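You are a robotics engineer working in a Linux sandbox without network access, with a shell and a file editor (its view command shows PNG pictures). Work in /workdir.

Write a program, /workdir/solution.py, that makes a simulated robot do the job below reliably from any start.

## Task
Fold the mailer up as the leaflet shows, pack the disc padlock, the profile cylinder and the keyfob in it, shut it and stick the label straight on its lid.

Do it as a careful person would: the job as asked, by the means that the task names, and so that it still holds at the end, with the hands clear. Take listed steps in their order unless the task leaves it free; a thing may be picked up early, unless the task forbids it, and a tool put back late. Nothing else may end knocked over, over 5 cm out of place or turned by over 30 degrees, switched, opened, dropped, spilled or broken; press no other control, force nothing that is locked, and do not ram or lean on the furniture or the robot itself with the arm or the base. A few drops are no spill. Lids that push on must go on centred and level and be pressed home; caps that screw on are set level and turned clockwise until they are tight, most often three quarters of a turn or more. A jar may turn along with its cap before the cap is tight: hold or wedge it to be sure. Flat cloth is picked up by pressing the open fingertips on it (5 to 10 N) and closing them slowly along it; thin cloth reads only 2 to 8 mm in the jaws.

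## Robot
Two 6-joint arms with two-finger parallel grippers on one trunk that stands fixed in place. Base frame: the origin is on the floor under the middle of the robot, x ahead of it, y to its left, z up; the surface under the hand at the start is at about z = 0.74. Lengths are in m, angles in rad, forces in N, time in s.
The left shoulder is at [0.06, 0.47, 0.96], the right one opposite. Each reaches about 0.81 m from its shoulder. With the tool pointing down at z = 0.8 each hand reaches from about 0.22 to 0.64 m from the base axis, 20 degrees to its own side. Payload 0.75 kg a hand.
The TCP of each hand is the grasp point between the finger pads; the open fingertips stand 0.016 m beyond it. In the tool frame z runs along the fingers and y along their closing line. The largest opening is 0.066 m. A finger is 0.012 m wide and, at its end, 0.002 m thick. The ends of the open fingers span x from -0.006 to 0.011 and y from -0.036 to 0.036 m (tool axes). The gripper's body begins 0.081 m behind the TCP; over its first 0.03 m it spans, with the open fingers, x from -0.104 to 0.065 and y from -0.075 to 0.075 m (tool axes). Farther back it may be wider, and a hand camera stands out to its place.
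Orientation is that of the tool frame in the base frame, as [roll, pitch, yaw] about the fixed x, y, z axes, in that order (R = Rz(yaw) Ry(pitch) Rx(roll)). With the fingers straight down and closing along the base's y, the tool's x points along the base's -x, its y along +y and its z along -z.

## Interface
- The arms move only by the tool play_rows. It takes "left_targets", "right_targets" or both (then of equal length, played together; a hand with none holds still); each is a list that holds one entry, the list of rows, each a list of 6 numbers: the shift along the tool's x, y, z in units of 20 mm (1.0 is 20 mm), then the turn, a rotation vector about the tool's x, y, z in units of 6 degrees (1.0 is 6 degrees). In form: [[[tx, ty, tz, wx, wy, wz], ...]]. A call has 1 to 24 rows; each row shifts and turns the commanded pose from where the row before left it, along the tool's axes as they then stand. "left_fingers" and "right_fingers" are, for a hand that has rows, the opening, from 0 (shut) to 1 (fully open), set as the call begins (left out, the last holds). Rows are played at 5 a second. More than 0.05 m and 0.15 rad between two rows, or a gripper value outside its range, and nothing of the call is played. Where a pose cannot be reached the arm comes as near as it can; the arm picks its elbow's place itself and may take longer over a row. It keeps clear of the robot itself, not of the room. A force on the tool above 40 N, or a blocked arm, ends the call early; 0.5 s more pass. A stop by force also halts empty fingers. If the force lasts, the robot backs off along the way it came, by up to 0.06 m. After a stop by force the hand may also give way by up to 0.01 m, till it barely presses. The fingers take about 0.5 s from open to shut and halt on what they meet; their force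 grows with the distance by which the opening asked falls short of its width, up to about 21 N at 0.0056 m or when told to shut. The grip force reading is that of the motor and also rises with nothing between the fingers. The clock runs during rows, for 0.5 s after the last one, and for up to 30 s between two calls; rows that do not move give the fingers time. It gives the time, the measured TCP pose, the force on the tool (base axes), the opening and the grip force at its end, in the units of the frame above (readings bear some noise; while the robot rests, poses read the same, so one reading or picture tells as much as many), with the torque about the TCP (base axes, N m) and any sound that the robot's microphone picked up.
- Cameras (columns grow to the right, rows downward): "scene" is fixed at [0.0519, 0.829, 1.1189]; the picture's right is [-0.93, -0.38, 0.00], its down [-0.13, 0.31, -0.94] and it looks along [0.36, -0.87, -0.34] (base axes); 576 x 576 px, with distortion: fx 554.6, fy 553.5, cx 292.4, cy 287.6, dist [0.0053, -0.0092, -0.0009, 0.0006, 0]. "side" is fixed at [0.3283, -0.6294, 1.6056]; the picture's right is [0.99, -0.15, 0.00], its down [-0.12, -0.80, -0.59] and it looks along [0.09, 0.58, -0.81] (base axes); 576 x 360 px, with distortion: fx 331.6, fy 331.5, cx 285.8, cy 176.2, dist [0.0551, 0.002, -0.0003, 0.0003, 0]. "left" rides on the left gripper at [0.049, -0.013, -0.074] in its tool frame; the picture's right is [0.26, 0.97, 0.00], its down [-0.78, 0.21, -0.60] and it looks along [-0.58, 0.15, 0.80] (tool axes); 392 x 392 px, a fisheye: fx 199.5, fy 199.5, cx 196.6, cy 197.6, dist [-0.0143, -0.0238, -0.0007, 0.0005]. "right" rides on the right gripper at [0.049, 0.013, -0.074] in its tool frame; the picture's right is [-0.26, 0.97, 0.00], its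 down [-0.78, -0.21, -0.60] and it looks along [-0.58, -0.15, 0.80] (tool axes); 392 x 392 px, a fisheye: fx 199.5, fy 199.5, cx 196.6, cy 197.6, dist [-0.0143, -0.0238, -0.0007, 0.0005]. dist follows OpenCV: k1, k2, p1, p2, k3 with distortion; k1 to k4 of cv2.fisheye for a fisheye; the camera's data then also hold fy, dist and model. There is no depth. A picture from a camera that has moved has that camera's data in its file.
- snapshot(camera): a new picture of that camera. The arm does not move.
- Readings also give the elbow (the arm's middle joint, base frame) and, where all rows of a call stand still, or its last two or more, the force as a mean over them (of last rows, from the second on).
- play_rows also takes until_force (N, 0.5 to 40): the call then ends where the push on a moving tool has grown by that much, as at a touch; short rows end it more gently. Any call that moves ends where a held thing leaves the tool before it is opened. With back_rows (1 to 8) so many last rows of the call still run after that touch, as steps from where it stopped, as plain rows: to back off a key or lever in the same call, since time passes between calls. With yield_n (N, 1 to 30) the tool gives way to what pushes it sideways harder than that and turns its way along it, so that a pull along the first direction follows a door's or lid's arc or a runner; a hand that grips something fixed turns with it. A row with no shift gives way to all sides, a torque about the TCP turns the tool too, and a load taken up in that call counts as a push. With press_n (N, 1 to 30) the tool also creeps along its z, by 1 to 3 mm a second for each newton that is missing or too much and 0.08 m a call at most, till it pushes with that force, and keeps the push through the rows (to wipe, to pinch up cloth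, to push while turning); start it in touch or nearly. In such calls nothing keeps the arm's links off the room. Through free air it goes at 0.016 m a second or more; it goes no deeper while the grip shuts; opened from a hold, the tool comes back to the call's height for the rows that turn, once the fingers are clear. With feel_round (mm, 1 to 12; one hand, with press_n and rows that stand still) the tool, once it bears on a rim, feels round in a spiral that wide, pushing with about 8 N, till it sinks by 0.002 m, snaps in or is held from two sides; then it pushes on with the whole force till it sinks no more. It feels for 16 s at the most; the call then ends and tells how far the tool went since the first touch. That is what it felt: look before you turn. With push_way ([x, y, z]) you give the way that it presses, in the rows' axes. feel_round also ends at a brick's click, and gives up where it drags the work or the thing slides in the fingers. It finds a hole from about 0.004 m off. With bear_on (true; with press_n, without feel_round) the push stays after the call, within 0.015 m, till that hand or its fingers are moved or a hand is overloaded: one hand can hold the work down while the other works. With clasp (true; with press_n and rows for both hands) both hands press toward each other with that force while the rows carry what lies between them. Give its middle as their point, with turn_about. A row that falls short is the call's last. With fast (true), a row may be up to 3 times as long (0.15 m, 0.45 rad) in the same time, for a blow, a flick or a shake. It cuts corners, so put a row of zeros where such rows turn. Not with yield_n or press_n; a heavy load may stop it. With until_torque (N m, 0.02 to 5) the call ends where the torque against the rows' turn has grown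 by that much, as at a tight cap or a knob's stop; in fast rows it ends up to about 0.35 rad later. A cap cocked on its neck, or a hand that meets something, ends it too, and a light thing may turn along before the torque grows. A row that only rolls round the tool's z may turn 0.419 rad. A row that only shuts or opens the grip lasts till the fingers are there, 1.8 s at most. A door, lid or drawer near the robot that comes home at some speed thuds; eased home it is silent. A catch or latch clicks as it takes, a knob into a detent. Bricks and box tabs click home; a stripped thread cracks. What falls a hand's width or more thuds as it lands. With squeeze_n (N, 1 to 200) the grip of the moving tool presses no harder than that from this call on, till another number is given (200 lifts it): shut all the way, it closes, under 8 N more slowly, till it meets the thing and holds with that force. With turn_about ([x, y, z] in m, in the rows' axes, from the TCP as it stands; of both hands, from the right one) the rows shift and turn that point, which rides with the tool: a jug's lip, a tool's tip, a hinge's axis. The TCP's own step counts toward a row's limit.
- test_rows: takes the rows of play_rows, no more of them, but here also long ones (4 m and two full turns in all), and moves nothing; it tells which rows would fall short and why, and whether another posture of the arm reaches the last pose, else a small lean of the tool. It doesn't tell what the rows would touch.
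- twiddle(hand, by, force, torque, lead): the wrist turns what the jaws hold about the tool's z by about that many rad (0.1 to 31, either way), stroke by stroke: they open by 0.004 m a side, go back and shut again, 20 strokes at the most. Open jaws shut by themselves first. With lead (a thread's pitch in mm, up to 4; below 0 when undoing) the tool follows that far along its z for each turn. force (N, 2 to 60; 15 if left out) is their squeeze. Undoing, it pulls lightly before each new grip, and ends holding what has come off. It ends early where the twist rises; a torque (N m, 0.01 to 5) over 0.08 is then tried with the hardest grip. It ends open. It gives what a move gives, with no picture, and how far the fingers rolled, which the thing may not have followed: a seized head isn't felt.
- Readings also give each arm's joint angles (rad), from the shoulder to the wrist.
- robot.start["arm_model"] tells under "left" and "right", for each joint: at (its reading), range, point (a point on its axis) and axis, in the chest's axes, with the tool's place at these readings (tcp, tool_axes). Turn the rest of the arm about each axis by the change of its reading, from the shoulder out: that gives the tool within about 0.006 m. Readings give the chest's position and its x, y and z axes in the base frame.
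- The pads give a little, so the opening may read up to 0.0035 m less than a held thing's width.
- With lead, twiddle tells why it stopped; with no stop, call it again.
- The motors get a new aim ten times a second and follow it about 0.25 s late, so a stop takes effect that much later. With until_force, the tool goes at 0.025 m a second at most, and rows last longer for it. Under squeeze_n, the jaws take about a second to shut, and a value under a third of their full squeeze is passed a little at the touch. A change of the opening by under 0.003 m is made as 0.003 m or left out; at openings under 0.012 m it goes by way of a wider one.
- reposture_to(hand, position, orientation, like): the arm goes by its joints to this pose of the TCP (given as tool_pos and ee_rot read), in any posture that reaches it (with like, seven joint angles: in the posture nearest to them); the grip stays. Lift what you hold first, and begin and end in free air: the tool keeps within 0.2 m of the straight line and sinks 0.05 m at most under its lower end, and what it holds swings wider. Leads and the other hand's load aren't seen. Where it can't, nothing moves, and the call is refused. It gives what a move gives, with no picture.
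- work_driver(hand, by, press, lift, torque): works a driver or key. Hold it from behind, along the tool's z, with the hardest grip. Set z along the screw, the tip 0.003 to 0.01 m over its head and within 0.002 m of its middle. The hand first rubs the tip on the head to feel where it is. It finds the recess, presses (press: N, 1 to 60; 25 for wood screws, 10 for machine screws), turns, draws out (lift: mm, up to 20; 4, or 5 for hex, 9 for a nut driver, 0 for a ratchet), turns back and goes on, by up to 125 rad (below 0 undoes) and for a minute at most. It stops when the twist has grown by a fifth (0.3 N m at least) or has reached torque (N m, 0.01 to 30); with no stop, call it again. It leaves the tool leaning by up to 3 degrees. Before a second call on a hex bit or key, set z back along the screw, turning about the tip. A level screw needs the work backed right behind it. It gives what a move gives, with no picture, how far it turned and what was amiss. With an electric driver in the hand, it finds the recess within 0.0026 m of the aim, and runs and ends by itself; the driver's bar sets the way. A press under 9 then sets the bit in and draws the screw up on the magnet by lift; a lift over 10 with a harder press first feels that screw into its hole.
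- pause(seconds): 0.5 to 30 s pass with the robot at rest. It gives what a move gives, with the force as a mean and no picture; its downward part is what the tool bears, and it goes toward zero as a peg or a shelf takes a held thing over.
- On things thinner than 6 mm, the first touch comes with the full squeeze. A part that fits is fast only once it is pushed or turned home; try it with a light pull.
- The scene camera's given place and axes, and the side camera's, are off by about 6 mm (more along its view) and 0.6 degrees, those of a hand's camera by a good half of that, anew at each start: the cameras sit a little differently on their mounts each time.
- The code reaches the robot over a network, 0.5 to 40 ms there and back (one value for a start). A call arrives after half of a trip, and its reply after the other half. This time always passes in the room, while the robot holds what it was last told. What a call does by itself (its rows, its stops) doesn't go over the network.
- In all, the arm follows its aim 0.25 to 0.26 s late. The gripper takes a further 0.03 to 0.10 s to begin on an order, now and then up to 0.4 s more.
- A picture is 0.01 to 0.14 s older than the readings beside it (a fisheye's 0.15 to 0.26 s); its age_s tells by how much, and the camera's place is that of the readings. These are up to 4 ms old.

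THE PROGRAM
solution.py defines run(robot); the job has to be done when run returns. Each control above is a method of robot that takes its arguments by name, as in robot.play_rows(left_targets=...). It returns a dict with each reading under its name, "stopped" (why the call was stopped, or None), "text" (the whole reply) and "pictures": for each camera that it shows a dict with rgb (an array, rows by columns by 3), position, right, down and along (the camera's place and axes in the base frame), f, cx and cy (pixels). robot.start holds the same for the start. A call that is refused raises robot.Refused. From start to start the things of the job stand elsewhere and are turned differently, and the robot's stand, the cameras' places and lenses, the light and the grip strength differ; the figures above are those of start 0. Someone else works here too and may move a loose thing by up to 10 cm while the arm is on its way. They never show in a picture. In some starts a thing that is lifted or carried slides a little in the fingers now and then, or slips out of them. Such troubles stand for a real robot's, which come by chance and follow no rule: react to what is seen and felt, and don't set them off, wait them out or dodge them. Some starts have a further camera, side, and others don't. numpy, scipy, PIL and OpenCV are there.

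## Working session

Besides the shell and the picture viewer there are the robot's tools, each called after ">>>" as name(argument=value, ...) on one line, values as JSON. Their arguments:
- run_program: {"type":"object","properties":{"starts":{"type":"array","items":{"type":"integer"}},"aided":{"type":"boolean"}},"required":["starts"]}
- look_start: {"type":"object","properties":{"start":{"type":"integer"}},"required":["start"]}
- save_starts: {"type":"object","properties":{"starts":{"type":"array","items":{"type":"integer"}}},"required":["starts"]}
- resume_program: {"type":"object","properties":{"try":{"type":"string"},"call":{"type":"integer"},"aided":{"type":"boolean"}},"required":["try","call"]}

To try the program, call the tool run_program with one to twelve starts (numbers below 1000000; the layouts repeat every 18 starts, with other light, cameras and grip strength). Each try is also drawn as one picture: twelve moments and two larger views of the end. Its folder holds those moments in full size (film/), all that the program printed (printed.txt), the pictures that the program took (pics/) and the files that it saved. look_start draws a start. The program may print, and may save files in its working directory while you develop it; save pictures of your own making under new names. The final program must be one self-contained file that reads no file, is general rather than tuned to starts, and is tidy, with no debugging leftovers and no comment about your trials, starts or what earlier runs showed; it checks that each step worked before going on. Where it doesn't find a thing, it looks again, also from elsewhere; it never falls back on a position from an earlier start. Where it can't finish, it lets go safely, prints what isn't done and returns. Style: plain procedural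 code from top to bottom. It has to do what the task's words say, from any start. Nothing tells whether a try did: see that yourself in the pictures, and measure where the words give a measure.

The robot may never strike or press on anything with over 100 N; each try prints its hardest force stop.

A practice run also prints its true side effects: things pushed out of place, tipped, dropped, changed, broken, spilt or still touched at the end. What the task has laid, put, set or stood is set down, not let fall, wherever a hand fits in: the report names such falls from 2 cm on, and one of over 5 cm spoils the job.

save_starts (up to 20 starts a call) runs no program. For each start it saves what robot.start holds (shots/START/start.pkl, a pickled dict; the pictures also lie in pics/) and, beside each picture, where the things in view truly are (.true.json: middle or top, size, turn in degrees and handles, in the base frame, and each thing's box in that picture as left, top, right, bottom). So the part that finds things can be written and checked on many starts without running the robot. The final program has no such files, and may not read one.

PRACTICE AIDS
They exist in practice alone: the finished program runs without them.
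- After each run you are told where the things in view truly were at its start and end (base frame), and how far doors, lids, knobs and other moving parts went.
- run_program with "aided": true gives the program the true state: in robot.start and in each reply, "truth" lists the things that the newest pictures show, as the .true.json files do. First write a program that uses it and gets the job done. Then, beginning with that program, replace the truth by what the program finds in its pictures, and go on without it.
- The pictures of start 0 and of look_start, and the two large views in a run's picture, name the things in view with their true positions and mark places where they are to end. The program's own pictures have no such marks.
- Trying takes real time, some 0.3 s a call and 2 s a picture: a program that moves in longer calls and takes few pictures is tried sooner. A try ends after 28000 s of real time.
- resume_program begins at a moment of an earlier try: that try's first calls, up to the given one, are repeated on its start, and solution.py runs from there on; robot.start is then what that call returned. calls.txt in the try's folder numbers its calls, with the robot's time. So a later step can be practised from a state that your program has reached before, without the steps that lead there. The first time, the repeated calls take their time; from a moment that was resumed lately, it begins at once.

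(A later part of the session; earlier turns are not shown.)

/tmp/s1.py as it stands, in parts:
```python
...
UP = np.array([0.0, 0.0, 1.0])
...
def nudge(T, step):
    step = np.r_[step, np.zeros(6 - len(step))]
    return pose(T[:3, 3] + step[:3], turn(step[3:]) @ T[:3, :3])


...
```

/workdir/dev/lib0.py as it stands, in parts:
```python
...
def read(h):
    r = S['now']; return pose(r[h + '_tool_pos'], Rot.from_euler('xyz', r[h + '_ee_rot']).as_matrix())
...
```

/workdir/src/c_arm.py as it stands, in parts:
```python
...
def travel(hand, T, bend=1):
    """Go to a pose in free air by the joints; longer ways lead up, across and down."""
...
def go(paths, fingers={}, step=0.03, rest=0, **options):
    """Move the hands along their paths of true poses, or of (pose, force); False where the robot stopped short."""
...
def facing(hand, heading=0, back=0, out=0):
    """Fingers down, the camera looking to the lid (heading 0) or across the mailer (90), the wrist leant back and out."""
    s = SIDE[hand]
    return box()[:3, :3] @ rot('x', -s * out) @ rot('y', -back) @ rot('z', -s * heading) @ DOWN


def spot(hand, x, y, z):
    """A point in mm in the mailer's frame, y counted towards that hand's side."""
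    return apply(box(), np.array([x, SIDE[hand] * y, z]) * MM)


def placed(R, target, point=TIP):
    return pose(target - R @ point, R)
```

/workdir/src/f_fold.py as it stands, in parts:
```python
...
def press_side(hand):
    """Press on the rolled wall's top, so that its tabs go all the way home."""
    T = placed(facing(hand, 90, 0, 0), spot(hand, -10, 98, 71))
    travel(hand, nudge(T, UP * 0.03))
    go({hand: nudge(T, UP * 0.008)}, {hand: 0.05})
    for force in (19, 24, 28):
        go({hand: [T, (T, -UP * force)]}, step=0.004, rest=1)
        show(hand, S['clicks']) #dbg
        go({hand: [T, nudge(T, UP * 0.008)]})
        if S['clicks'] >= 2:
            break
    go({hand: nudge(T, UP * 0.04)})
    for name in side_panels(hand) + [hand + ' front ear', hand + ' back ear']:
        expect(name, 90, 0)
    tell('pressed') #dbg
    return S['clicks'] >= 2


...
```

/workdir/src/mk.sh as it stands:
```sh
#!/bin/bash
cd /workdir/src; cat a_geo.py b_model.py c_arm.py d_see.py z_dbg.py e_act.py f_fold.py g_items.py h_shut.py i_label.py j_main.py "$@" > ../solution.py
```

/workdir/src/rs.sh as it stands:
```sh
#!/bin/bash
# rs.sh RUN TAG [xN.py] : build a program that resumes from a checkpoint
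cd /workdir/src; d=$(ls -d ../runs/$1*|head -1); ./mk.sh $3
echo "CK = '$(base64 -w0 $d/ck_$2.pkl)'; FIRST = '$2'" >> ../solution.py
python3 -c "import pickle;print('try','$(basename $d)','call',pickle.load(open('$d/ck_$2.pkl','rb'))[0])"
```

```bash
cd /workdir/src; cat h_shut.py i_label.py j_main.py z_dbg.py fake.py
```

```text
# ---------------------------------------------------------------- shutting

def tuck_grip(hand, *stages):
    s = SIDE[hand]
    return steer('tuck', 295, s * 60, -s, ('lid', 'tuck'), [(s * 60, lid, tuck) for lid, tuck in stages])


def hold_tuck(hand, tuck):
    """Pinch the corner of the tuck flap, hold the lid upright by it and bend the flap so far."""
    path = tuck_grip(hand, (angle('lid'), angle('tuck')), (0, min(tuck, angle('tuck'))), (0, tuck))
    if not take_card(hand, path[0], -1, 0.055):
        return False
    go({hand: path + [(path[-1], -UP * 5)]})
    expect('lid', 3, 3)
    expect('tuck', tuck * 0.93, 3)
    return True


def fold_wing(hand):
    name, path = hand + ' wing', []
    for degrees, back in between([(min(-20, angle(name) - 20), 0), (70, 10), (168, 42)], 12):
        R = facing(hand, 90, back, 62)
        push = panel_frames({'lid': 0, name: degrees})[name][:3, 2]
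        path.append(placed(R, on_panel(name, {'lid': 0, name: degrees}, 196, SIDE[hand] * 137, -1.5), leading(R, push)))
    if not hold_tuck(OTHER[hand], 0):
        return
    travel(hand, drawn_back(path[0], 0.06), -1)
    go({hand: [drawn_back(path[0], 0.03), path[0]]}, {hand: 0})
    go({hand: path})
    insist(hand, path[-1], 0.008)
    wait(8)
    go({hand: path[::-1][:9] + [drawn_back(path[-9], 0.07)]})
    release(OTHER[hand], 0.04)
    expect(name, 96, 5)


def corner_grip(lid, tuck, opening):
    """The left hand's pose with one fingertip on the lid and one on the tuck flap, their crease between them."""
    frames, R = panel_frames({'lid': lid, 'tuck': tuck}), facing('left', 90, 0, 8)
    back, front = np.tan(np.radians([lid + angle('back') - 90, 270 - lid - tuck - angle('back')]))
    corner = apply(frames['tuck'], np.array([248.3, 0, 0]) * MM) + unit(-frames['lid'][:3, 2] - frames['tuck'][:3, 2]) * 0.0026
    depth = opening / (back + front)
    return placed(R, corner - UP * depth + box()[:3, 0] * (depth * back - opening / 2))


def tuck_in(inward):
    """The right hand bends the tuck flap over; the left takes it over by the corner and steers it in behind the front wall."""
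    if not hold_tuck('right', 98):
        return
    look('left', 0, 190, 215)
    check('tuck') #dbg
    start, ahead = corner_grip(angle('lid'), 98, 0.046), box()[:3, 0]
    travel('left', nudge(start, UP * 0.05 + ahead * 0.004))
    go({'left': [nudge(start, UP * 0.02 + ahead * 0.004), nudge(start, ahead * 0.004)]}, {'left': 0.062})
    go({'left': start}, {'left': 0.046}, rest=1)
    release('right', 0.009)
    go({'right': nudge(aim('right'), UP * 0.08)})
    go({'left': [(nudge(corner_grip(lid, 112, 0.046), ahead * inward * share), -UP * 4)
                 for lid, share in between([(12, 0), (25, 0.3), (38, 1), (54, 1)], 4)]}, step=0.008)
    tell('entering') #dbg
    go({'left': [(nudge(corner_grip(lid, tuck, 0.046), ahead * inward), -UP * 4)
                 for lid, tuck in between([(54, 112), (64, 112), (72, 108)], 3)]}, step=0.005)
    tell('entered') #dbg
    go({'left': aim('left')}, {'left': 0.06}, rest=1)
    go({'left': nudge(aim('left'), UP * 0.07)})
    expect('lid', 73, 3)
    expect('tuck', 102, 3)


def press_lid(x, y, force, opening):
    T = placed(facing('left', 0, 0, 0), spot('left', x, y, 68))
    go({'left': nudge(T, UP * 0.012)}, {'left': opening})
    go({'left': [T, (T, -UP * force)]}, step=0.004, rest=1)
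    go({'left': [T, nudge(T, UP * 0.012)]})


def shut_lid():
    sprung = [{'lid': lid, 'tuck': tuck} for lid in (0, 15, 30, 45, 58) for tuck in (30, 55)]
    for inward in (0.005, 0.008, 0.003, 0.011):
        tuck_in(inward)
        look('left', -40, 170, 190, 'lid', sprung)
        check('lid') #dbg
        if angle('lid') > 64 and angle('tuck') > 85:
            T = placed(facing('left', 0, 0, 0), spot('left', -35, 0, 115))
            travel('left', T)
            press_lid(-35, 0, 14, OPENING)
            go({'left': T})
            expect('lid', 91, 2)
            expect('tuck', 89, 0)
            look('left', 0, 170, 130, 'lid', sprung)
            check('lid') #dbg
            if angle('lid') > 87:
                return True
        else:
            look('right', -40, 170, 190)
    return False


# ---------------------------------------------------------------- the label
# Its frame lies in its middle, x along it away from the end that overhangs the feeder.

LABEL = np.array([0.114, 0.076])
LABEL_GRIP = placed(rot('z', 15) @ np.array([[0, 0, 1], [1, 0, 0], [0, 1, 0]]), np.array([0.01 - LABEL[0] / 2, 0, 0]))
LABEL_PITCH = 32
LABEL_DROOP = (8.5, 4, 1)
FEEDER_TOP = 0.815


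def whiteness(image):
    return cv2.GaussianBlur(image.min(2).astype(np.float32), (0, 0), 0.6)


def search_label(picture, centre, half, z):
    """The level pose at that height in which a white patch of the label's size is seen, or None."""
    points = square(half, 0.002) + centre
    image, seen = from_above(picture, points, z)
    white = whiteness(image) * seen
    for level in (0.75, 0.6, 0.87):
        patches = cv2.morphologyEx(np.uint8(white > level * white.max()), cv2.MORPH_CLOSE, np.ones((3, 3), np.uint8))
        for outline in cv2.findContours(patches, cv2.RETR_EXTERNAL, cv2.CHAIN_APPROX_NONE)[0]:
            middle, sides, degrees = cv2.minAreaRect(np.float32(points[outline[:, 0, 1], outline[:, 0, 0]]))
            if abs(np.sort(sides)[::-1] / LABEL - 1).max() < 0.2:
                return pose([*middle, z], rot('z', (degrees + 90 * (sides[1] > sides[0]) + 90) % 180 - 90))


def label_rim(bends):
    """Points round the label and the outline's direction there, with it hanging by these bends at each quarter of its length."""
    slopes = np.radians(np.cumsum(np.r_[0, bends]))
    spine = np.cumsum(np.r_[[[-2, 0, 0]], np.c_[np.cos(slopes), np.zeros(4), -np.sin(slopes)]], 0) * LABEL[0] / 4
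    corners = np.r_[spine + [0, LABEL[1] / 2, 0], spine[::-1] - [0, LABEL[1] / 2, 0]]
    sides = [np.linspace(a, b, int(np.linalg.norm(b - a) / 0.005) + 2) for a, b in zip(corners, np.roll(corners, -1, 0))]
    return np.concatenate([side[1:-1] for side in sides]), np.concatenate([np.diff(side[1:], axis=0) for side in sides]), spine


def fit_label(picture, T, spreads, bends=(0, 0, 0)):
    """Correct the label's pose by its outline, within these spreads of shift and turn; None where too little fits."""
    rim, directions, _ = label_rim(bends)
    image, mask, camera, shift = whiteness(picture['rgb']), clear_view(picture), camera_of(picture), np.zeros(6)
    for reach in (20, 12, 6, 3, 2):
        now = nudge(T, shift)
        points = apply(now, rim)
        uv, normals, slopes = across(picture, camera, points, directions @ now[:3, :3].T)
        offsets, strength = find_edges(image, mask, uv, normals, reach)
        J, good = np.c_[slopes, np.cross(points - now[:3, 3], slopes)], strength > 20
        step = robust_step(J[good], offsets[good], np.diag(spreads) ** 2, shift, max(0.3, reach / 6))[0]
        shift += step
    fits = good & (abs(offsets - J @ step) < 1.2)
    trace('fit', picture, uv, sample(mask, uv) > 0, fits, good & False, mask, shift) #dbg
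    trace('label', shift, fits.mean()) #dbg
    return nudge(T, shift) if fits.mean() > 0.45 else None


def find_label():
    """The label's pose on its feeder, or None."""
    for x, y in ((0.42, -0.32), (0.52, -0.25), (0.46, -0.44)):
        T = pose([x, y, 1.0], DOWN)
        travel('right', T)
        found = search_label(still_picture('right', T), np.array([0.52, -0.35]), 0.25, FEEDER_TOP)
        if found is not None:
            T = found @ pose([-0.045, 0, 0.06], DOWN)
            travel('right', T)
            found = fit_label(still_picture('right', T), found, [0.02, 0.02, 0.004, 0, 0, 0.1])
        if found is not None:
            return found


def take_label():
    """Pinch the label's overhanging end and peel it off the feeder."""
    stand_by('left')
    L = find_label()
    if L is None:
        return False
    T = placed(L[:3, :3] @ rot('y', LABEL_PITCH) @ LABEL_GRIP[:3, :3], apply(L @ LABEL_GRIP, TIP))
    travel('right', nudge(drawn_back(T, 0.04), UP * 0.02), -1)
    go({'right': drawn_back(T, 0.03)}, {'right': 0.03})
    go({'right': T}, step=0.01)
    go({'right': T}, {'right': 0}, rest=4)
    go({'right': [nudge(T, UP * z - L[:3, 0] * back) for back, z in ((0.005, 0.01), (0.02, 0.04), (0.03, 0.09))]}, step=0.01)
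    return True


def line_up_label(goal):
    """Hang the label's free end just over its place; gives the hand's pose in the label's frame, or None where it isn't seen."""
    end, grip = label_rim(LABEL_DROOP)[2][-1], LABEL_GRIP
    hanging = placed(goal[:3, :3] @ rot('y', LABEL_PITCH), apply(goal, [LABEL[0] / 2, 0, 0.014]), end)
    go({'right': [nudge(hanging @ grip, UP * 0.025), hanging @ grip]})
    for x in (45, 60, 30, 45):
        picture = look('left', x, 25, 150)
        seen = fit_label(picture, where('right') @ inv(grip), [0.008, 0.008, 0.005, 0.04, 0.06, 0.08], LABEL_DROOP)
        if seen is not None:
            grip = inv(seen) @ aim('right')
            go({'right': hanging @ grip}, step=0.004)
            if np.linalg.norm(apply(seen, end) - apply(hanging, end)) < 0.004:
                break
    return None if grip is LABEL_GRIP else grip


def stick_label():
    """Set the free end down first, roll the label out, and press it on from there towards the fingers."""
    for _ in range(3):
        if not take_label():
            return False
        goal = box() @ pose([0.0016, -0.02, 0.069])
        grip = line_up_label(goal)
        if grip is not None:
            break
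    else:
        return False
    tell_label('hover') #dbg
    goal, path = box() @ pose([0.0016, -0.02, 0.069]), []
    for bends in np.linspace(LABEL_DROOP, (-20, -12, 0), 12):
        end = label_rim(bends)[2][-1]
        path.append(placed(goal[:3, :3] @ rot('y', LABEL_PITCH), apply(goal, [LABEL[0] / 2, 0, 0]), end) @ grip)
    go({'right': path}, step=0.005, rest=1)
    tell_label('laid') #dbg
    travel('left', placed(facing('left', 0, 0, 0), spot('left', 44, -20, 110)))
    for x in (44, 16):
        press_lid(x, -20, 8, 0.056)
    go({'right': aim('right')}, {'right': 0.008}, rest=2)
    go({'right': nudge(aim('right'), UP * 0.015 - goal[:3, 0] * 0.022)}, step=0.005)
    go({'right': nudge(aim('right'), [0.02, -0.2, 0.06])})
    for opening in (0.056, 0.018):
        for x in (44, 16, -13, -41):
            press_lid(x, -20, 8, opening)
    picture = look('left', 0, 60, 170)
    seen = fit_label(picture, box() @ pose([0.0016, -0.02, 0.069]), [0.008, 0.008, 0.001, 0.01, 0.02, 0.08])
    tell_label('end') #dbg
    return seen is not None and abs(rotvec((inv(box()) @ seen)[:3, :3])[2]) < np.radians(5)


# ---------------------------------------------------------------- the job

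def slide_forward():
    """Make room in front of the blank; turn it away from the feeder where that stands close."""
    label = find_label()
    x, y, _ = apply(label, [-LABEL[0] / 2, LABEL[1] / 2, 0]) if label is not None else (0, 0, 0)
    return slide_to((0.39, 0.095, -0.09) if x < 0.425 and y > -0.265 else (0.39, 0.085, 0), (-25, 178), 0, -25)


STEPS = [
    ('finding the blank', calibrate),
    ('clearing room to fold', clear_room),
    ('squaring the blank up', slide_to, (0.305, 0.05, 0), (95, 135), 10, 110),
    ('raising the back wall', fold, raise_back_wall, 'left', 'back', 74),
    ('sliding the blank forward', slide_forward),
    ('folding the left back ear', fold, fold_back_ear, 'left', 'left back ear', 78),
    ('folding the right back ear', fold, fold_back_ear, 'right', 'right back ear', 78),
    ('raising the front wall', fold, raise_front_wall, 'left', 'front', 74),
    ('folding the left front ear', fold, fold_front_ear, 'left', 'left front ear', 78),
    ('folding the right front ear', fold, fold_front_ear, 'right', 'right front ear', 78),
    ('lifting the left side', fold, start_side, 'left', 'left outer wall', 25),
    ('rolling the left side in', fold, roll_side, 'left', 'left outer wall', 85),
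    ('locking the left side', press_side, 'left'),
    ('lifting the right side', fold, start_side, 'right', 'right outer wall', 25),
    ('rolling the right side in', fold, roll_side, 'right', 'right outer wall', 85),
    ('locking the right side', press_side, 'right'),
    ('packing the profile cylinder', move_item, 'profile cylinder', pack, in_mailer),
    ('packing the keyfob', move_item, 'keyfob', pack, in_mailer),
    ('packing the disc padlock', move_item, 'disc padlock', pack, in_mailer),
    ('folding the right wing', fold, fold_wing, 'right', 'right wing', 88),
    ('folding the left wing', fold, fold_wing, 'left', 'left wing', 88),
    ('shutting the lid', shut_lid),
    ('sticking the label on', stick_label),
]


def clear_hands():
    for hand in HANDS:
        go({hand: where(hand)}, {hand: min(OPENING, width(hand) + 0.02)}, rest=2, squeeze_n=200)
        withdraw(hand)


def run(robot):
    begin(robot)
    first = restore() #dbg
    for number, (what, step, *arguments) in enumerate(STEPS):
        if number < first: continue #dbg
        if number >= globals().get('LAST', 99): break #dbg
        mark(str(number)) #dbg
        try:
            trouble = None if step(*arguments) else 'it did not work'
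        except (RuntimeError, robot.Refused) as error:
            trouble = error
        if trouble:
            print('Stopped at %s: %s. Not done: %s.' % (what, trouble, ', '.join(later[0] for later in STEPS[number:])))
            break
    dump() #dbg
    clear_hands()
    summary() #dbg
import pickle
np.set_printoptions(precision=4, suppress=True, linewidth=200)
LOG = []
def state(): return {k: pickle.loads(pickle.dumps(v)) for k, v in S.items() if k not in ('robot', 'now')}
WORST = {}
def cloud(parts):
    t = np.linspace(0, 1, 5)[:, None, None, None]
    return np.concatenate([np.unique((p[:, None] * t + p[None] * (1 - t)).reshape(-1, 3).round(4), axis=0) for p in parts])
def panel_distance(name, frame, points):
    p = apply(inv(frame), points); p = p[abs(p[:, 2]) < 0.03]
    if not len(p): return 0.03
    o = PANELS[name][3]; e = np.roll(o, -1, 0) - o; d = p[:, None, :2] - o
    t = np.clip((d * e).sum(2) / (e * e).sum(1), 0, 1)
    d = np.where(inside(o, p[:, :2]), 0, np.linalg.norm(d - t[..., None] * e, axis=2).min(1))
    return np.hypot(d, p[:, 2]).min() - 0.0015
def clearances(hand, T, opening=None):
    from scipy.spatial import cKDTree
    if 'palm' not in CACHE: CACHE['palm'] = cloud(PALM)
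    def fingers(w):
        k = round(w, 3)
        if k not in CACHE: CACHE[k] = cloud(finger_parts(w))
        return CACHE[k]
    f = fingers(width(hand) if opening is None else opening)
    palm = apply(T, CACHE['palm']); allp = np.r_[palm, apply(T, f)]
    key = ('tree', S['q'][OTHER[hand]].tobytes())
    if key not in CACHE: CACHE[key] = cKDTree(apply(aim(OTHER[hand]), np.r_[CACHE['palm'], fingers(width(OTHER[hand]))]))
    out = {'table': palm[:, 2].min() - TABLE, 'slab': np.maximum(allp[:, 0] - 0.18, allp[:, 2] - 0.833).min(),
           'other': CACHE[key].query(allp[::3], distance_upper_bound=0.05)[0].min() - 0.008,
           'feeder': feeder_distance(allp)}
    tips = np.r_[palm, apply(T, f[f[:, 2] < -0.012])]
    frames = _panel_frames()
    for name in NAMES:
        n = name
        while n and n not in MOVING: n = PANELS[n][0]
        if n or abs(frames[name][2, 2]) > 0.99 and frames[name][2, 3] < TABLE + 0.01: continue
        out[name] = panel_distance(name, frames[name], tips)
    return out
def feeder_distance(p):
    p = apply(inv(CACHE['feeder']), p)
    a = np.maximum(abs(p - [0.026, 0, -0.04]) - [0.056, 0.052, 0.04], -1); b = np.maximum(abs(p - [0, 0, 0]) - [0.057, 0.038, 0.001], -1)
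    d = lambda a: (np.linalg.norm(np.maximum(a, 0), axis=1) + np.minimum(a.max(1), 0)).min()
    return min(d(a), d(b))
CACHE = {}
MOVING = set()
_panel_frames, _expect = panel_frames, expect
def panel_frames(changed={}):
    MOVING.update(changed); return _panel_frames(changed)
def expect(name, degrees, spread):
    MOVING.discard(name); _expect(name, degrees, spread)
def warn(*a):
    key = (a[0], a[1], S['now']['clock'] // 20)
    if key not in CACHE and CACHE.get('n', 0) < 40: print('  ', S['now']['clock'], *a); CACHE['n'] = CACHE.get('n', 0) + 1
    CACHE[key] = 1
def trace(what, *a):
    if what == 'reach':
        hand, T, q, miss = a
        lim = S['arm'][hand]['range']
        at = np.round(apply(inv(box()) @ T, TIP) * 1000)
        if miss > 0.002: warn('UNREACHABLE', hand, at, round(miss, 4), np.round(q, 2))
        elif (np.minimum(q - lim[:, 0], lim[:, 1] - q) < 0.07).any() or abs(q - S['q'][hand]).max() > 0.45: warn('NEAR LIMIT/JUMP', hand, at, np.round(q, 2), np.round(q - S['q'][hand], 2))
        elif q[2] < 0.3: warn('STRETCHED', hand, at, np.round(q, 2))
        elif abs(q[4]) < 0.15: warn('SINGULAR', hand, at, np.round(q, 2))
        for k, v in (clearances(hand, T) if 'FAKE' in globals() else {}).items():
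            if v < WORST.get((hand, k), (9,))[0]: WORST[hand, k] = (v, np.round(apply(inv(box()) @ T, TIP) * 1000))
    elif what == 'repose' and 'FAKE' in globals():
        hand, q = a
        for t in np.linspace(0, 1, 16):
            T = true_pose(hand, S['q'][hand] + t * (q - S['q'][hand]))
            for k, v in clearances(hand, T).items():
                if v < 0.014: warn('REPOSE ' + k, hand, round(v * 1000), np.round(apply(inv(box()) @ T, TIP) * 1000))
    elif what == 'played':
        for (hand, k), (v, at) in WORST.items():
            if v < (0.02 if k == "table" else 0.012 if k == "feeder" else 0.008): warn('CLOSE ' + k, hand, round(v * 1000), at)
        WORST.clear()
        r = S['now']
        extra = [l for l in r['text'].split('\n') if l and not l.startswith(('clock', 'left_', 'right_', 'chest', 'left joints', 'right joints', 'stops so far', 'stopped in'))]
        extra = [l for l in extra if 'click' not in l]
        if extra or r['stopped']: (print if 'FAKE' in globals() or 'LOUD' in globals() else note)('   !', r['clock'], r['stopped'], extra)
        LOG.append(('move', {k: v for k, v in r.items() if k not in ('pictures', 'truth')}, {h: S['q'][h].copy() for h in HANDS}))
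    elif what == 'picture':
        LOG.append(('picture', a[0], state(), S['now']['clock']))
    elif what == 'fit':
        picture, uv, seen, fits, on_card, mask, wobble = a
        im = cv2.resize(picture['rgb'][:, :, ::-1], None, fx=2, fy=2)
        im[cv2.resize(mask, None, fx=2, fy=2) == 0] //= 2
        for u, f, c in zip(uv[seen], fits[seen], on_card[seen]): cv2.circle(im, (int(u[0] * 2 + 1), int(u[1] * 2 + 1)), 1, ((255, 200, 0) if c else (0, 255, 0)) if f else ((255, 0, 255) if c else (0, 0, 255)), -1)
        S['nfit'] = S.get('nfit', 0) + 1
        cv2.imwrite('fit%03d.jpg' % S['nfit'], im); S['wobble'] = wobble
    elif what == 'share':
        note('share', a[0], round(float(a[1]), 2), 'fit%03d' % S.get('nfit', 0), np.round(S['x'][PLACE], 3), brief(a[2]), '%d/%d' % (sum(a[3]), len(a[3])))
        if a[1] < 0.65 and not a[2]: print('  poor', S['now']['clock'], a[0], round(float(a[1]), 2), 'fit%03d' % S.get('nfit', 0))
    elif what == 'folds':
        k = int(np.argmax(a[1])); note('folds', a[0][k], a[1][k])
        if a[1][k] > 15: print('  other folds', S['now']['clock'], a[0][k], a[1][k])
    elif what == 'survey': note('survey', {k: np.round(v, 3) for k, v in a[0].items()})
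    elif what == 'pick': note('pick', a[0], round(float(a[1]), 2), np.round(a[2], 3), np.round(S['items'][a[0]], 3), a[3])
    elif what == 'packed': note('packed', a[0], round(float(a[1]), 2), np.round(apply(inv(box()), [*S['items'][a[0]][:2], TABLE]) * 1000))
    elif what == 'label': note('label', np.round(a[0][:3] * 1000, 1), np.round(np.degrees(a[0][3:]), 1), round(float(a[1]), 2))
NOTES = []
def note(*a):
    NOTES.append('%5d ' % S['now']['clock'] + ' '.join(map(str, a)))
    if 'FAKE' not in globals(): open('notes.txt', 'w').write('\n'.join(NOTES) + '\n')
    if 'LOUD' in globals(): print(NOTES[-1])
def check(name, fits=[0]):
    note('est', name, '%d/%d' % (sum(fits), len(fits)), brief({n: angle(n) for n in NAMES})); tell('   ', ('scene', 'left', 'right'))
def tell_label(tag):
    if 'truth' not in S['robot'].start or 'FAKE' in globals(): return
    t = {x['name']: x for cam in ('scene', 'left') for x in S['robot'].snapshot(camera=cam).get('truth', [])}
    if 'label' in t and 'mailer' in t:
        B, x = pose(t['mailer']['centre'], rot('z', t['mailer']['yaw'] + 90)), t['label']
        note(tag, 'label', (apply(inv(B), x['centre']) * 1000).round(), x['yaw'] - t['mailer']['yaw'], x['foot_top_z'])
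def summary():
    note('end'); print('time', S['now']['clock'], 'retries', [m for m in RETRY])
RETRY = []
def restore():
    if 'CK' not in globals():
        S['robot'] = Counted(S['robot']); return 0
    resume(S['robot']); return int(FIRST)
def dump(): pickle.dump(LOG, open('log.pkl', 'wb'))
def short(n): return n[7:].replace('front wall', 'front').replace('back wall', 'back').replace('tuck flap', 'tuck').replace('lid wing', 'wing')
def brief(A): return ' '.join('%s=%d' % (n if ' ' not in n else ''.join(w[0] for w in n.split()).upper(), round(A[n])) for n in NAMES if n in A and abs(A[n]) > 1.5)
def tell(tag='', cams=('scene', 'left', 'right')):
    t = {}
    if 'truth' not in S['robot'].start: return
    for cam in cams:
        r = S['robot'].snapshot(camera=cam); t.update({x['name']: x for x in r.get('truth', [])})
    m = t.get('mailer', {}); S['truth'] = t
    A = {short(n): v['now'] for n, v in t.items() if 'moves' in v and short(n) in FOLD}
    if 'centre' in m:
        B = pose(m['centre'], rot('z', m['yaw'] + 90))
        for wall, sg in (('back', 1), ('front', -1)):
            for n, v in t.items():
                if wall not in A and n.endswith(wall + ' ear'):
                    c = apply(inv(B), v['centre']) * 1000; e = np.radians(v['now'])
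                    A[wall] = np.degrees(np.arctan2(c[2], sg * c[0] - 61.5) - np.arctan2(29.2 * np.sin(e), 34.5))
    LOG.append(('truth', A, m, S['now']['clock']))
    off = '' if not m else '(%d %d %d tilt %d)' % (*np.round((np.array(m['centre'][:2]) - S['x'][PLACE][:2]) * 1000), round(m['yaw'] + 90 - np.degrees(S['x'][PLACE][2])), m['tilt'])
    note('TRUE', tag, off, brief(A))
    return A
def true_place(things):
    t = {x['name']: x for x in things}; c = np.array(t['mailer']['centre'])
    return c[0], c[1], np.radians(t['mailer']['yaw'] + 90)
def show(hand, tag=''):
    D = gap(aim(hand), where(hand)); r = S['now']
    note(tag, hand[0], '%d: %.0f %.0f %.1f err %.1f %.1f %.1f F %d %d %d w %.0f' % (r['clock'], *apply(inv(box()) @ where(hand), TIP) * 1000, *D[:3] * 1000, *r[hand + '_ft_force'], width(hand) * 1000))




class Counted:
    def __init__(self, robot, n=0): self.robot, self.n, self.start, self.Refused = robot, n, robot.start, robot.Refused
    def __getattr__(self, name):
        def call(**a):
            self.n += 1; return getattr(self.robot, name)(**a)
        return call
def mark(tag):
    note('== step', tag, STEPS[int(tag)][0] if tag.isdigit() else '')
    if 'FAKE' in globals(): return print('== step', tag)
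    pickle.dump((S['robot'].n, state()), open('ck_%s.pkl' % tag, 'wb')); dump()
def resume(robot):
    MOVING.clear()
    import base64
    n, s = pickle.loads(base64.b64decode(CK)); S.update(s); S.setdefault('clicks', 0); S['robot'] = Counted(robot, 0); S['now'] = dict(robot.start); S['robot'].n = n
    if 'FAKE' in globals(): robot.out(); S['now'] = robot.out()


"""Offline dry run: perfect arms, no vision.  usage: fake.py START"""
import sys, pickle, numpy as np
from scipy.spatial.transform import Rotation
sys.path.insert(0,'/workdir/dev'); import util
G={}; exec(compile(open('/workdir/solution.py').read(),'solution.py','exec'),G); S=G['S']
k=int(sys.argv[1]); start=pickle.load(open(f'/workdir/shots/{k}/start.pkl','rb')); th=util.truth(k); start['truth']=list(th.values())
class R:
    class Refused(Exception): pass
    def __init__(s): s.start=start; s.now=dict(start); s.now['clock']=0; s.calls=0; s.sq=200
    def out(s):
        s.calls+=1
        for h in G['HANDS']:
            q=S['q'][h]; T=G['forward'](h,q)[0]
            s.now[h+'_tool_pos']=T[:3,3]; s.now[h+'_ee_rot']=Rotation.from_matrix(T[:3,:3]).as_euler('xyz'); s.now[h+'_joint angles']=np.insert(q,2,0)
        s.now.update(stopped=None,text='click click' if s.sq==6 else ''); return dict(s.now)
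    def play_rows(s,**a):
        s.sq=a.get('squeeze_n',s.sq)
        for h in G['HANDS']:
            if h+'_fingers' in a: s.now[h+'_gripper_width']=max(0.002,a[h+'_fingers']*0.066)
            for n,(w,_,_) in G['ITEMS'].items():
                if h=='left' and a.get('left_fingers')==0 and n in S.get('items',{}) and S['items'][n] and np.linalg.norm(G['apply'](G['aim'](h),G['TIP'])-[*S['items'][n][:2],0.745])<0.015: s.now['left_gripper_width']=w
        s.now['clock']=round(s.now['clock']+0.5+0.2*len(a.get('left_targets',a.get('right_targets'))[0]),1); return s.out()
    def reposture_to(s,hand,position,orientation,like):
        T=G['pose'](position,Rotation.from_euler('xyz',orientation).as_matrix())
        S['q'][hand]=G['inverse'](hand,T,np.delete(like,2))[0]; return s.out()
    def pause(s,seconds): s.now['clock']+=seconds; return s.out()
    def snapshot(s,camera): return dict(s.now,truth=start["truth"])
G['FAKE']=True
G['picture_of']=lambda hand:{'hand':hand,'fits':dict.fromkeys(G['NAMES'],np.ones(9))}
G['fit_mount']=lambda *a:None
G['fit_mailer']=lambda *a,**k:1.0
G['search_mailer']=lambda *a:S['x'].__setitem__(G['PLACE'],G['true_place'](start['truth']))
G['search_folds']=G['dump']=G['tell']=G['show']=G['check']=lambda *a,**k:None
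L=G['CACHE']['feeder']=G['pose'](th['label']['centre'],G['rot']('z',th['label']['yaw']+90))
G['search_label']=lambda *a:L
G['fit_label']=lambda p,T,*a:T
def find(n,p,centre,half):
    if half<0.1: return (1,*centre,0)
    return (1,*(S['items'].get(n) or (*th[n]['centre'][:2],np.radians(th[n]['yaw']+90*(n[0]=='d')))))
G['find_item']=find
if sys.argv[2:]: G['LAST']=int(sys.argv[2])
r=R(); G['run'](r); print('calls',r.calls,'time',r.now['clock'])
```

```bash
cd /workdir/src; python3 - <<'E'
s=open('f_fold.py').read()
s=s.replace("""    T = placed(facing(hand, 90, 0, 0), spot(hand, -10, 98, 71))
    travel(hand, nudge(T, UP * 0.03))
    go({hand: nudge(T, UP * 0.008)}, {hand: 0.05})
""","""    T = placed(facing(hand, 90, 20, 0), spot(hand, -3, 98, 71))
    travel(hand, nudge(T, UP * 0.03))
    go({hand: nudge(T, UP * 0.008)}, {hand: 0}, rest=2)
""")
open('f_fold.py','w').write(s)
E
./mk.sh; python3 fake.py 3 | sed -n '/step 10/,$p'
```

```text
== step 10
== step 11
   413.5 REPOSE tuck left 13 [-27.  99. 100.]
== step 12
   415.7 REPOSE lid left 14 [  1.  96. 133.]
== step 13
   422.9 REPOSE tuck left 9 [ -3.  98. 111.]
   442.4 CLOSE tuck right 8 [ -38. -110.  119.]
== step 14
   485.4 REPOSE tuck right 13 [-27. -99. 100.]
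== step 15
== step 16
   510.6 CLOSE lid left 6 [  2. -54.  23.]
   510.6 CLOSE tuck left 8 [ -5. -42.  71.]
== step 17
   517.1 REPOSE tuck left 10 [-11. -31. 117.]
   528.3 CLOSE tuck left 8 [-10. 123.  92.]
   528.3 CLOSE left wing left 2 [-10. 217.  57.]
   533.1 CLOSE lid left 6 [ 2. 53. 23.]
== step 18
   539.4 REPOSE tuck left 9 [-11.  30. 117.]
   555.6 CLOSE lid left 7 [ 2.  0. 19.]
   561.0 CLOSE lid left 8 [-3.  0. 57.]
== step 19
== step 20
== step 21
   645.7 CLOSE lid left 1 [-35.   0.  68.]
   645.7 CLOSE tuck left 2 [-35.   0.  68.]
== step 22
   653.8 CLOSE feeder right 9 [  90. -358.   79.]
time 720.7 retries []
calls 883 time 720.7
```

```bash
cd /workdir/src; ./rs.sh 058_start3 11
```

```text
try 058_start3 call 540
```

>>> resume_program(try="058_start3", call=540, aided=true)

```text
start 3: the program ran to its end; ended at 1435 s after 552 calls; force stops 0; side effects: none; picture: runs/070_start3/film.png
truly, at the start (base frame, m): mailer middle [0.271, 0.135, 0.741], turned -105.0 degrees; disc padlock middle [0.439, 0.44, 0.749], turned 42.0 degrees; mailer inside top [0.275, 0.134, 0.743], turned -105.0 degrees; profile cylinder middle [0.481, 0.286, 0.748], turned 109.0 degrees; keyfob middle [0.601, 0.202, 0.748], turned 162.0 degrees; label middle [0.533, -0.281, 0.815], turned -101.0 degrees; mailer right back ear middle [0.33, -0.012, 0.741], turned to 0.0 degrees (shut 90.0, open 0.0); mailer right outer wall middle [0.237, 0.003, 0.741], turned to 0.0 degrees (shut 90.0, open 0.0); mailer right wall top middle [0.227, -0.033, 0.741], turned to 0.0 degrees (shut 90.0, open 0.0); mailer right inner wall middle [0.218, -0.068, 0.741], turned to 0.0 degrees (shut 90.0, open 0.0); mailer back wall middle [0.363, 0.111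, 0.741], turned to -0.0 degrees (shut 90.0, open 0.0); mailer right front ear middle [0.148, 0.036, 0.741], turned to -0.0 degrees (shut 90.0, open 0.0); mailer right lid wing middle [0.425, -0.026, 0.741], turned to 0.0 degrees (shut 90.0, open 0.0); mailer left inner wall middle [0.324, 0.339, 0.741], turned to 0.0 degrees (shut 90.0, open 0.0); mailer front wall middle [0.179, 0.159, 0.741], turned to 0.0 degrees (shut 90.0, open 0.0); mailer lid middle [0.454, 0.088, 0.741], turned to -0.0 degrees (shut 90.0, open 0.0)
truly, at the end (base frame, m): mailer middle [0.407, 0.093, 0.741], turned -86.0 degrees; disc padlock middle [0.406, 0.094, 0.752], turned 96.0 degrees; mailer inside top [0.411, 0.093, 0.743], turned -86.0 degrees; profile cylinder middle [0.41, 0.038, 0.751], turned -176.0 degrees; keyfob middle [0.404, 0.153, 0.751], turned -177.0 degrees; label middle [0.407, 0.073, 0.808], turned -87.0 degrees; mailer left wall top middle [0.4, 0.193, 0.808], turned to 90.8 degrees (shut 90.0, open 0.0); mailer lid middle [0.408, 0.093, 0.806], turned to 91.5 degrees (shut 90.0, open 0.0); mailer left lid wing middle [0.402, 0.181, 0.781], turned to 98.7 degrees (shut 90.0, open 0.0); mailer left inner wall middle [0.401, 0.189, 0.775], turned to 88.6 degrees (shut 90.0, open 0.0); mailer left outer wall middle [0.4, 0.196, 0.775], turned to 89.6 degrees (shut 90.0, open 0.0); mailer left front ear middle [0.366, 0.191, 0.774], turned to 89.5 degrees (shut 90.0, open 0.0); mailer left back ear middle [0.434, 0.195, 0.773], turned to 89.6 degrees (shut 90.0, open 0.0); mailer right wall top middle [0.413, -0.007, 0.808], turned to 92.5 degrees (shut 90.0, open 0.0); mailer back wall middle [0.468, 0.097, 0.775], turned to 90.7 degrees (shut 90.0, open 0.0); mailer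 front wall middle [0.345, 0.089, 0.775], turned to 89.4 degrees (shut 90.0, open 0.0)
truly, parts that move: mailer right back ear turns from 90 (shut) to 0 (open) degrees: 0 at the start, 0 to 94.2 on the way, 89.6 at the end; mailer right outer wall turns from 90 (shut) to 0 (open) degrees: 0 at the start, 0 to 90.4 on the way, 89.6 at the end; mailer right wall top turns from 90 (shut) to 0 (open) degrees: 0 at the start, 0 to 99.2 on the way, 92.5 at the end; mailer right inner wall turns from 90 (shut) to 0 (open) degrees: 0 at the start, 0 to 109.1 on the way, 86.8 at the end; mailer back wall turns from 90 (shut) to 0 (open) degrees: -0 at the start, -0 to 91.1 on the way, 90.7 at the end; mailer right front ear turns from 90 (shut) to 0 (open) degrees: -0 at the start, -0 to 93.4 on the way, 89.5 at the end; mailer right lid wing turns from 90 (shut) to 0 (open) degrees: 0 at the start, 0 to 170.4 on the way, 101.5 at the end; mailer left inner wall turns from 90 (shut) to 0 (open) degrees: 0 at the start, 0 to 111 on the way, 88.6 at the end
time 1434.9 retries []
```

View /workdir/runs/070_start3/film.png

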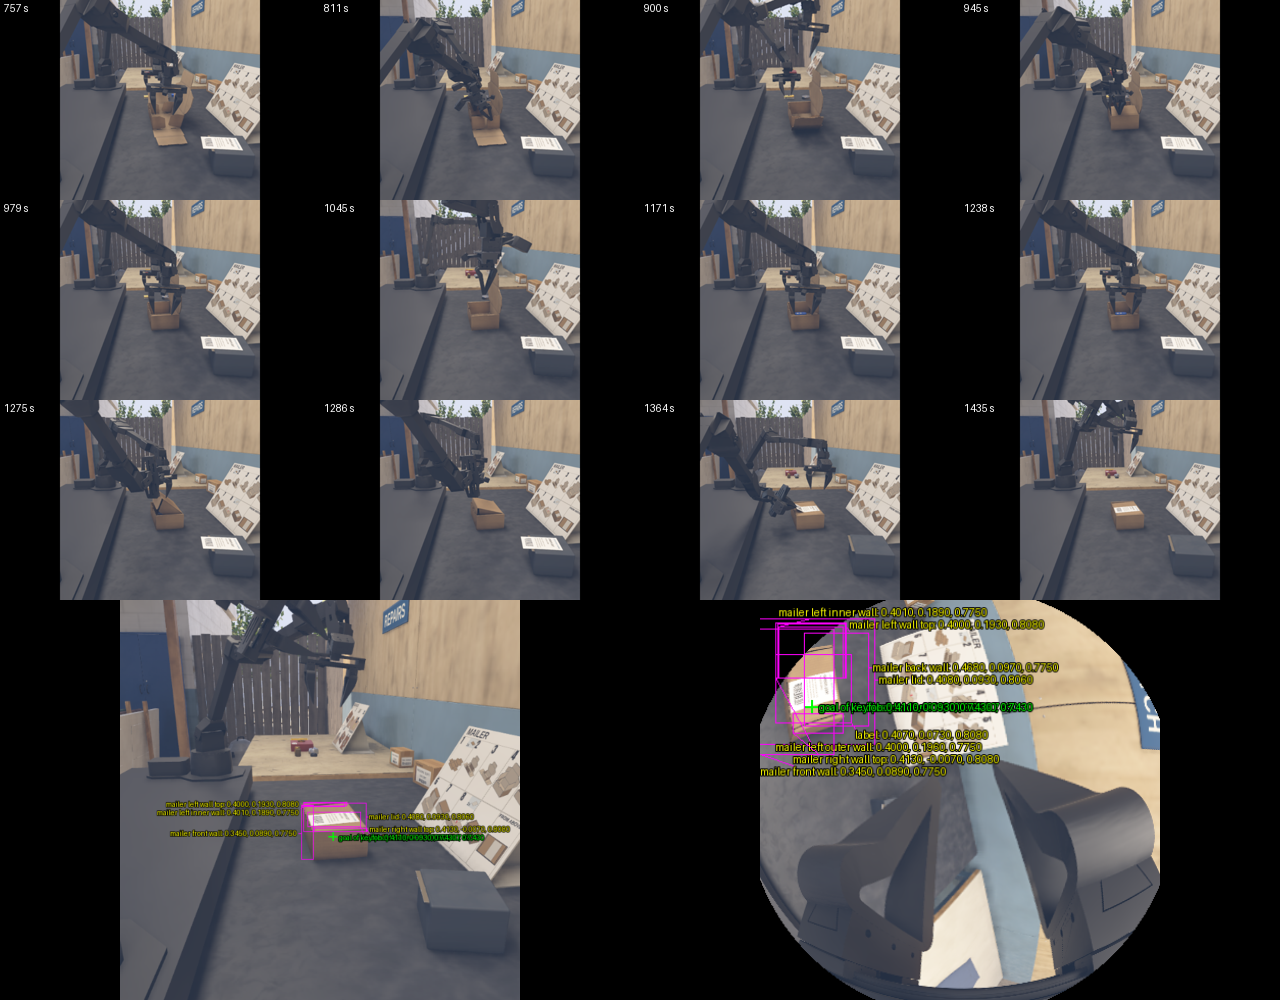

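```bash
cat /workdir/runs/070_start3/notes.txt | cut -c1-200; ls /workdir/runs/070_start3/film
```

```text
  756 == step 11 rolling the left side in
  790 TRUE level (-3 0 0 tilt 0) back=74 front=89 LOW=90 LWT=49 LIW=22 LBE=96 LFE=93 LW=4 RBE=94 RFE=93
  810 TRUE astride (-4 -1 0 tilt 0) back=91 front=87 LOW=89 LWT=98 LIW=62 LBE=90 LFE=90 RBE=90 RFE=93
  814  l 814: -29 100 20.9 err -0.5 0.4 -1.1 F 3 -4 -8 w 8
  817 2 l 817: -29 101 15.2 err -0.7 0.3 -1.7 F 2 -4 8 w 9
  832 share left 0.9 fit030 [0.393 0.091 0.042]  96/108
  840 share right 0.9 fit031 [0.392 0.089 0.045]  0/0
  840 est left outer wall 156/168 back=90 front=89 lid=2 LOW=90 LWT=80 LIW=100 LBE=90 LFE=90 LW=3 RBE=88 RFE=89
  840 TRUE     (-1 3 0 tilt 0) front=86 LOW=90 LWT=80 LIW=99 LFE=90 LW=2 RFE=93
  840 == step 12 locking the left side
  850 2 l 850: -3 98 69.7 err -0.4 0.4 -1.3 F 2 -4 19 w 0
  853 TRUE pressed (-1 3 0 tilt 0) back=90 front=89 lid=2 LOW=90 LWT=91 LIW=88 LBE=90 LFE=90 LW=2
  853 == step 13 lifting the right side
  903 share right 0.89 fit032 [0.39  0.088 0.041]  62/66
  910 share left 0.89 fit033 [0.39  0.091 0.042]  0/0
  910 est right outer wall 121/125 back=88 front=90 lid=3 LOW=90 LWT=90 LIW=90 LBE=90 LFE=90 LW=2 ROW=39 RWT=4 RIW=9 RBE=90 RFE=92
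  910 TRUE     (-2 1 0 tilt 0) front=89 LOW=90 LWT=91 LIW=88 LFE=90 LW=2 ROW=37 RWT=4 RIW=10 RFE=93 RW=2
  910 == step 14 rolling the right side in
  945 TRUE level (-4 1 0 tilt 0) back=88 front=89 LOW=90 LWT=91 LIW=88 LFE=90 ROW=90 RWT=51 RIW=24 RBE=90 RFE=93
  948 TRUE astride (-4 1 0 tilt 0) back=88 front=89 LOW=90 LWT=91 LIW=89 LFE=90 ROW=90 RWT=99 RIW=61 RBE=90 RFE=92
  952  r 952: -29 -100 19.6 err -1.0 0.3 -2.4 F 4 7 -7 w 8
  955 2 r 955: -29 -99 11.1 err -0.0 0.5 -4.5 F -3 -5 8 w 9
  971 share right 0.92 fit034 [0.388 0.089 0.052]  80/106
  978 share left 0.92 fit035 [0.388 0.092 0.051]  0/0
  978 est right outer wall 141/167 back=89 front=90 lid=3 LOW=90 LWT=90 LIW=90 LBE=90 LFE=90 ROW=90 RWT=80 RIW=100 RBE=90 RFE=90
  978 TRUE     (-2 1 0 tilt 0) front=89 LOW=90 LWT=91 LIW=89 LFE=90 LW=2 ROW=90 RWT=81 RIW=99 RFE=90 RW=2
  978 == step 15 locking the right side
  988 2 r 988: -4 -100 69.6 err -0.5 -1.8 -1.5 F 4 7 23 w 0
  992 TRUE pressed (-2 0 0 tilt 0) back=89 front=89 lid=2 LOW=90 LWT=91 LW=2 ROW=90 RWT=93 RIW=87 RBE=90 RFE=90 RW=2
  992 == step 16 packing the profile cylinder
 1004 pick profile cylinder 0.73 [0.34 0.52 0.  ] [0.342 0.52  0.   ] 8
 1027 packed profile cylinder 0.28 [-11. -73.   0.]
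 1045 survey {'profile cylinder': array([0.696, 0.392, 0.037, 3.246])}
 1045 == step 17 packing the keyfob
 1051 pick keyfob 0.88 [0.54 0.54 0.  ] [ 0.537  0.538 -0.035] 8
 1074 packed keyfob 0.83 [ 3. 57.  0.]
 1074 == step 18 packing the disc padlock
 1083 pick disc padlock 0.72 [0.46 0.48 0.  ] [0.458 0.481 0.   ] 8
 1105 packed disc padlock 0.56 [ 3. -1.  0.]
 1105 == step 19 folding the right wing
 1160 share right 0.91 fit036 [0.388 0.088 0.055]  35/45
 1170 share left 0.92 fit037 [0.388 0.091 0.051]  0/0
 1170 est right wing 50/60 back=89 front=90 LOW=90 LWT=90 LIW=90 LBE=90 LFE=90 ROW=90 RWT=90 RIW=90 RBE=90 RFE=90 RW=98
 1170 TRUE     (-2 1 0 tilt 0) front=89 LOW=90 LWT=91 LIW=89 LFE=90 LW=2 ROW=90 RWT=93 RIW=87 RFE=90 RW=102
 1170 == step 20 folding the left wing
 1227 share left 0.91 fit038 [0.388 0.091 0.048]  47/51
 1238 share right 0.92 fit039 [0.388 0.088 0.05 ]  0/0
 1238 est left wing 60/64 back=88 front=90 lid=2 LOW=90 LWT=90 LIW=90 LBE=90 LFE=90 LW=95 ROW=90 RWT=90 RIW=90 RBE=90 RFE=90 RW=100
 1238 TRUE     (-2 4 0 tilt 0) front=89 LOW=90 LWT=91 LIW=89 LFE=90 LW=99 ROW=90 RWT=93 RIW=87 RFE=90 RW=102
 1238 == step 21 shutting the lid
 1261 share left 0.93 fit040 [0.403 0.094 0.073]  0/0
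 1261 est tuck 0/1 back=89 front=89 lid=7 tuck=88 LOW=90 LWT=90 LIW=90 LBE=90 LFE=90 LW=98 ROW=90 RWT=90 RIW=90 RBE=90 RFE=90 RW=100
 1261 TRUE     (0 1 1 tilt 0) back=90 front=90 lid=7 tuck=92 LW=99 ROW=90 RWT=93 RIW=87 RBE=90 RFE=90 RW=102
 1275 TRUE entering (3 0 0 tilt 0) back=91 front=90 lid=51 tuck=108 LWT=91 LIW=89 LW=99 RWT=93 RIW=87 RFE=90 RW=102
 1277 TRUE entered (4 -1 0 tilt 0) back=91 front=89 lid=73 tuck=102 LWT=91 LFE=90 LW=99 RWT=93 RIW=87 RFE=90 RW=102
 1286 share left 0.92 fit041 [0.408 0.093 0.072]  115/118
 1286 est lid 0/1 back=90 front=94 lid=73 tuck=102 LOW=90 LWT=90 LIW=90 LBE=90 LFE=90 LW=99 ROW=90 RWT=90 RIW=90 RBE=90 RFE=90 RW=99
 1286 TRUE     (-1 0 0 tilt 0) back=91 front=88 lid=73 tuck=102 LOW=90 LWT=91 LIW=89 LBE=90 LFE=90 LW=99 RWT=93 RFE=90 RW=102
 1306 share left 1.0 fit042 [0.409 0.093 0.071]  135/136
 1306 est lid 0/1 back=91 front=94 lid=91 tuck=89 LOW=90 LWT=90 LIW=90 LBE=90 LFE=90 LW=99 ROW=90 RWT=90 RIW=90 RBE=90 RFE=90 RW=99
 1306 TRUE     (-2 0 0 tilt 0) back=91 front=89 lid=91 tuck=88 LOW=90 LWT=91 LIW=89 LBE=90 LFE=90 LW=99 RWT=93
 1306 == step 22 sticking the label on
 1327 label [-0.3  1.1  0.2] [ 0.  -0.   0.1] 1.0
 1353 share left 0.92 fit044 [0.408 0.092 0.07 ]  0/0
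 1353 label [ 1.2  3.2 -0.1] [-0.9  1.5 -2. ] 0.67
 1356 share left 0.93 fit046 [0.407 0.092 0.07 ]  0/0
 1356 label [ 2.  -0.2  4.5] [-0.9  1.1  0. ] 0.57
 1357 hover label [ 15. -20. 117.] 0.0 [0.821, 0.895]
 1363 laid label [  1. -20.  76.] 0.0 [0.807, 0.827]
 1426 share left 0.89 fit048 [0.405 0.092 0.065]  0/0
 1426 label [-0.1  1.   1.6] [-0.4 -1.6 -0.8] 1.0
 1426 end label [ -1. -20.  67.] -1.0 [0.805, 0.81]
 1434 end
00_757s.png
01_811s.png
02_900s.png
03_945s.png
04_979s.png
05_1045s.png
06_1171s.png
07_1238s.png
08_1275s.png
09_1286s.png
10_1364s.png
11_1435s.png
```

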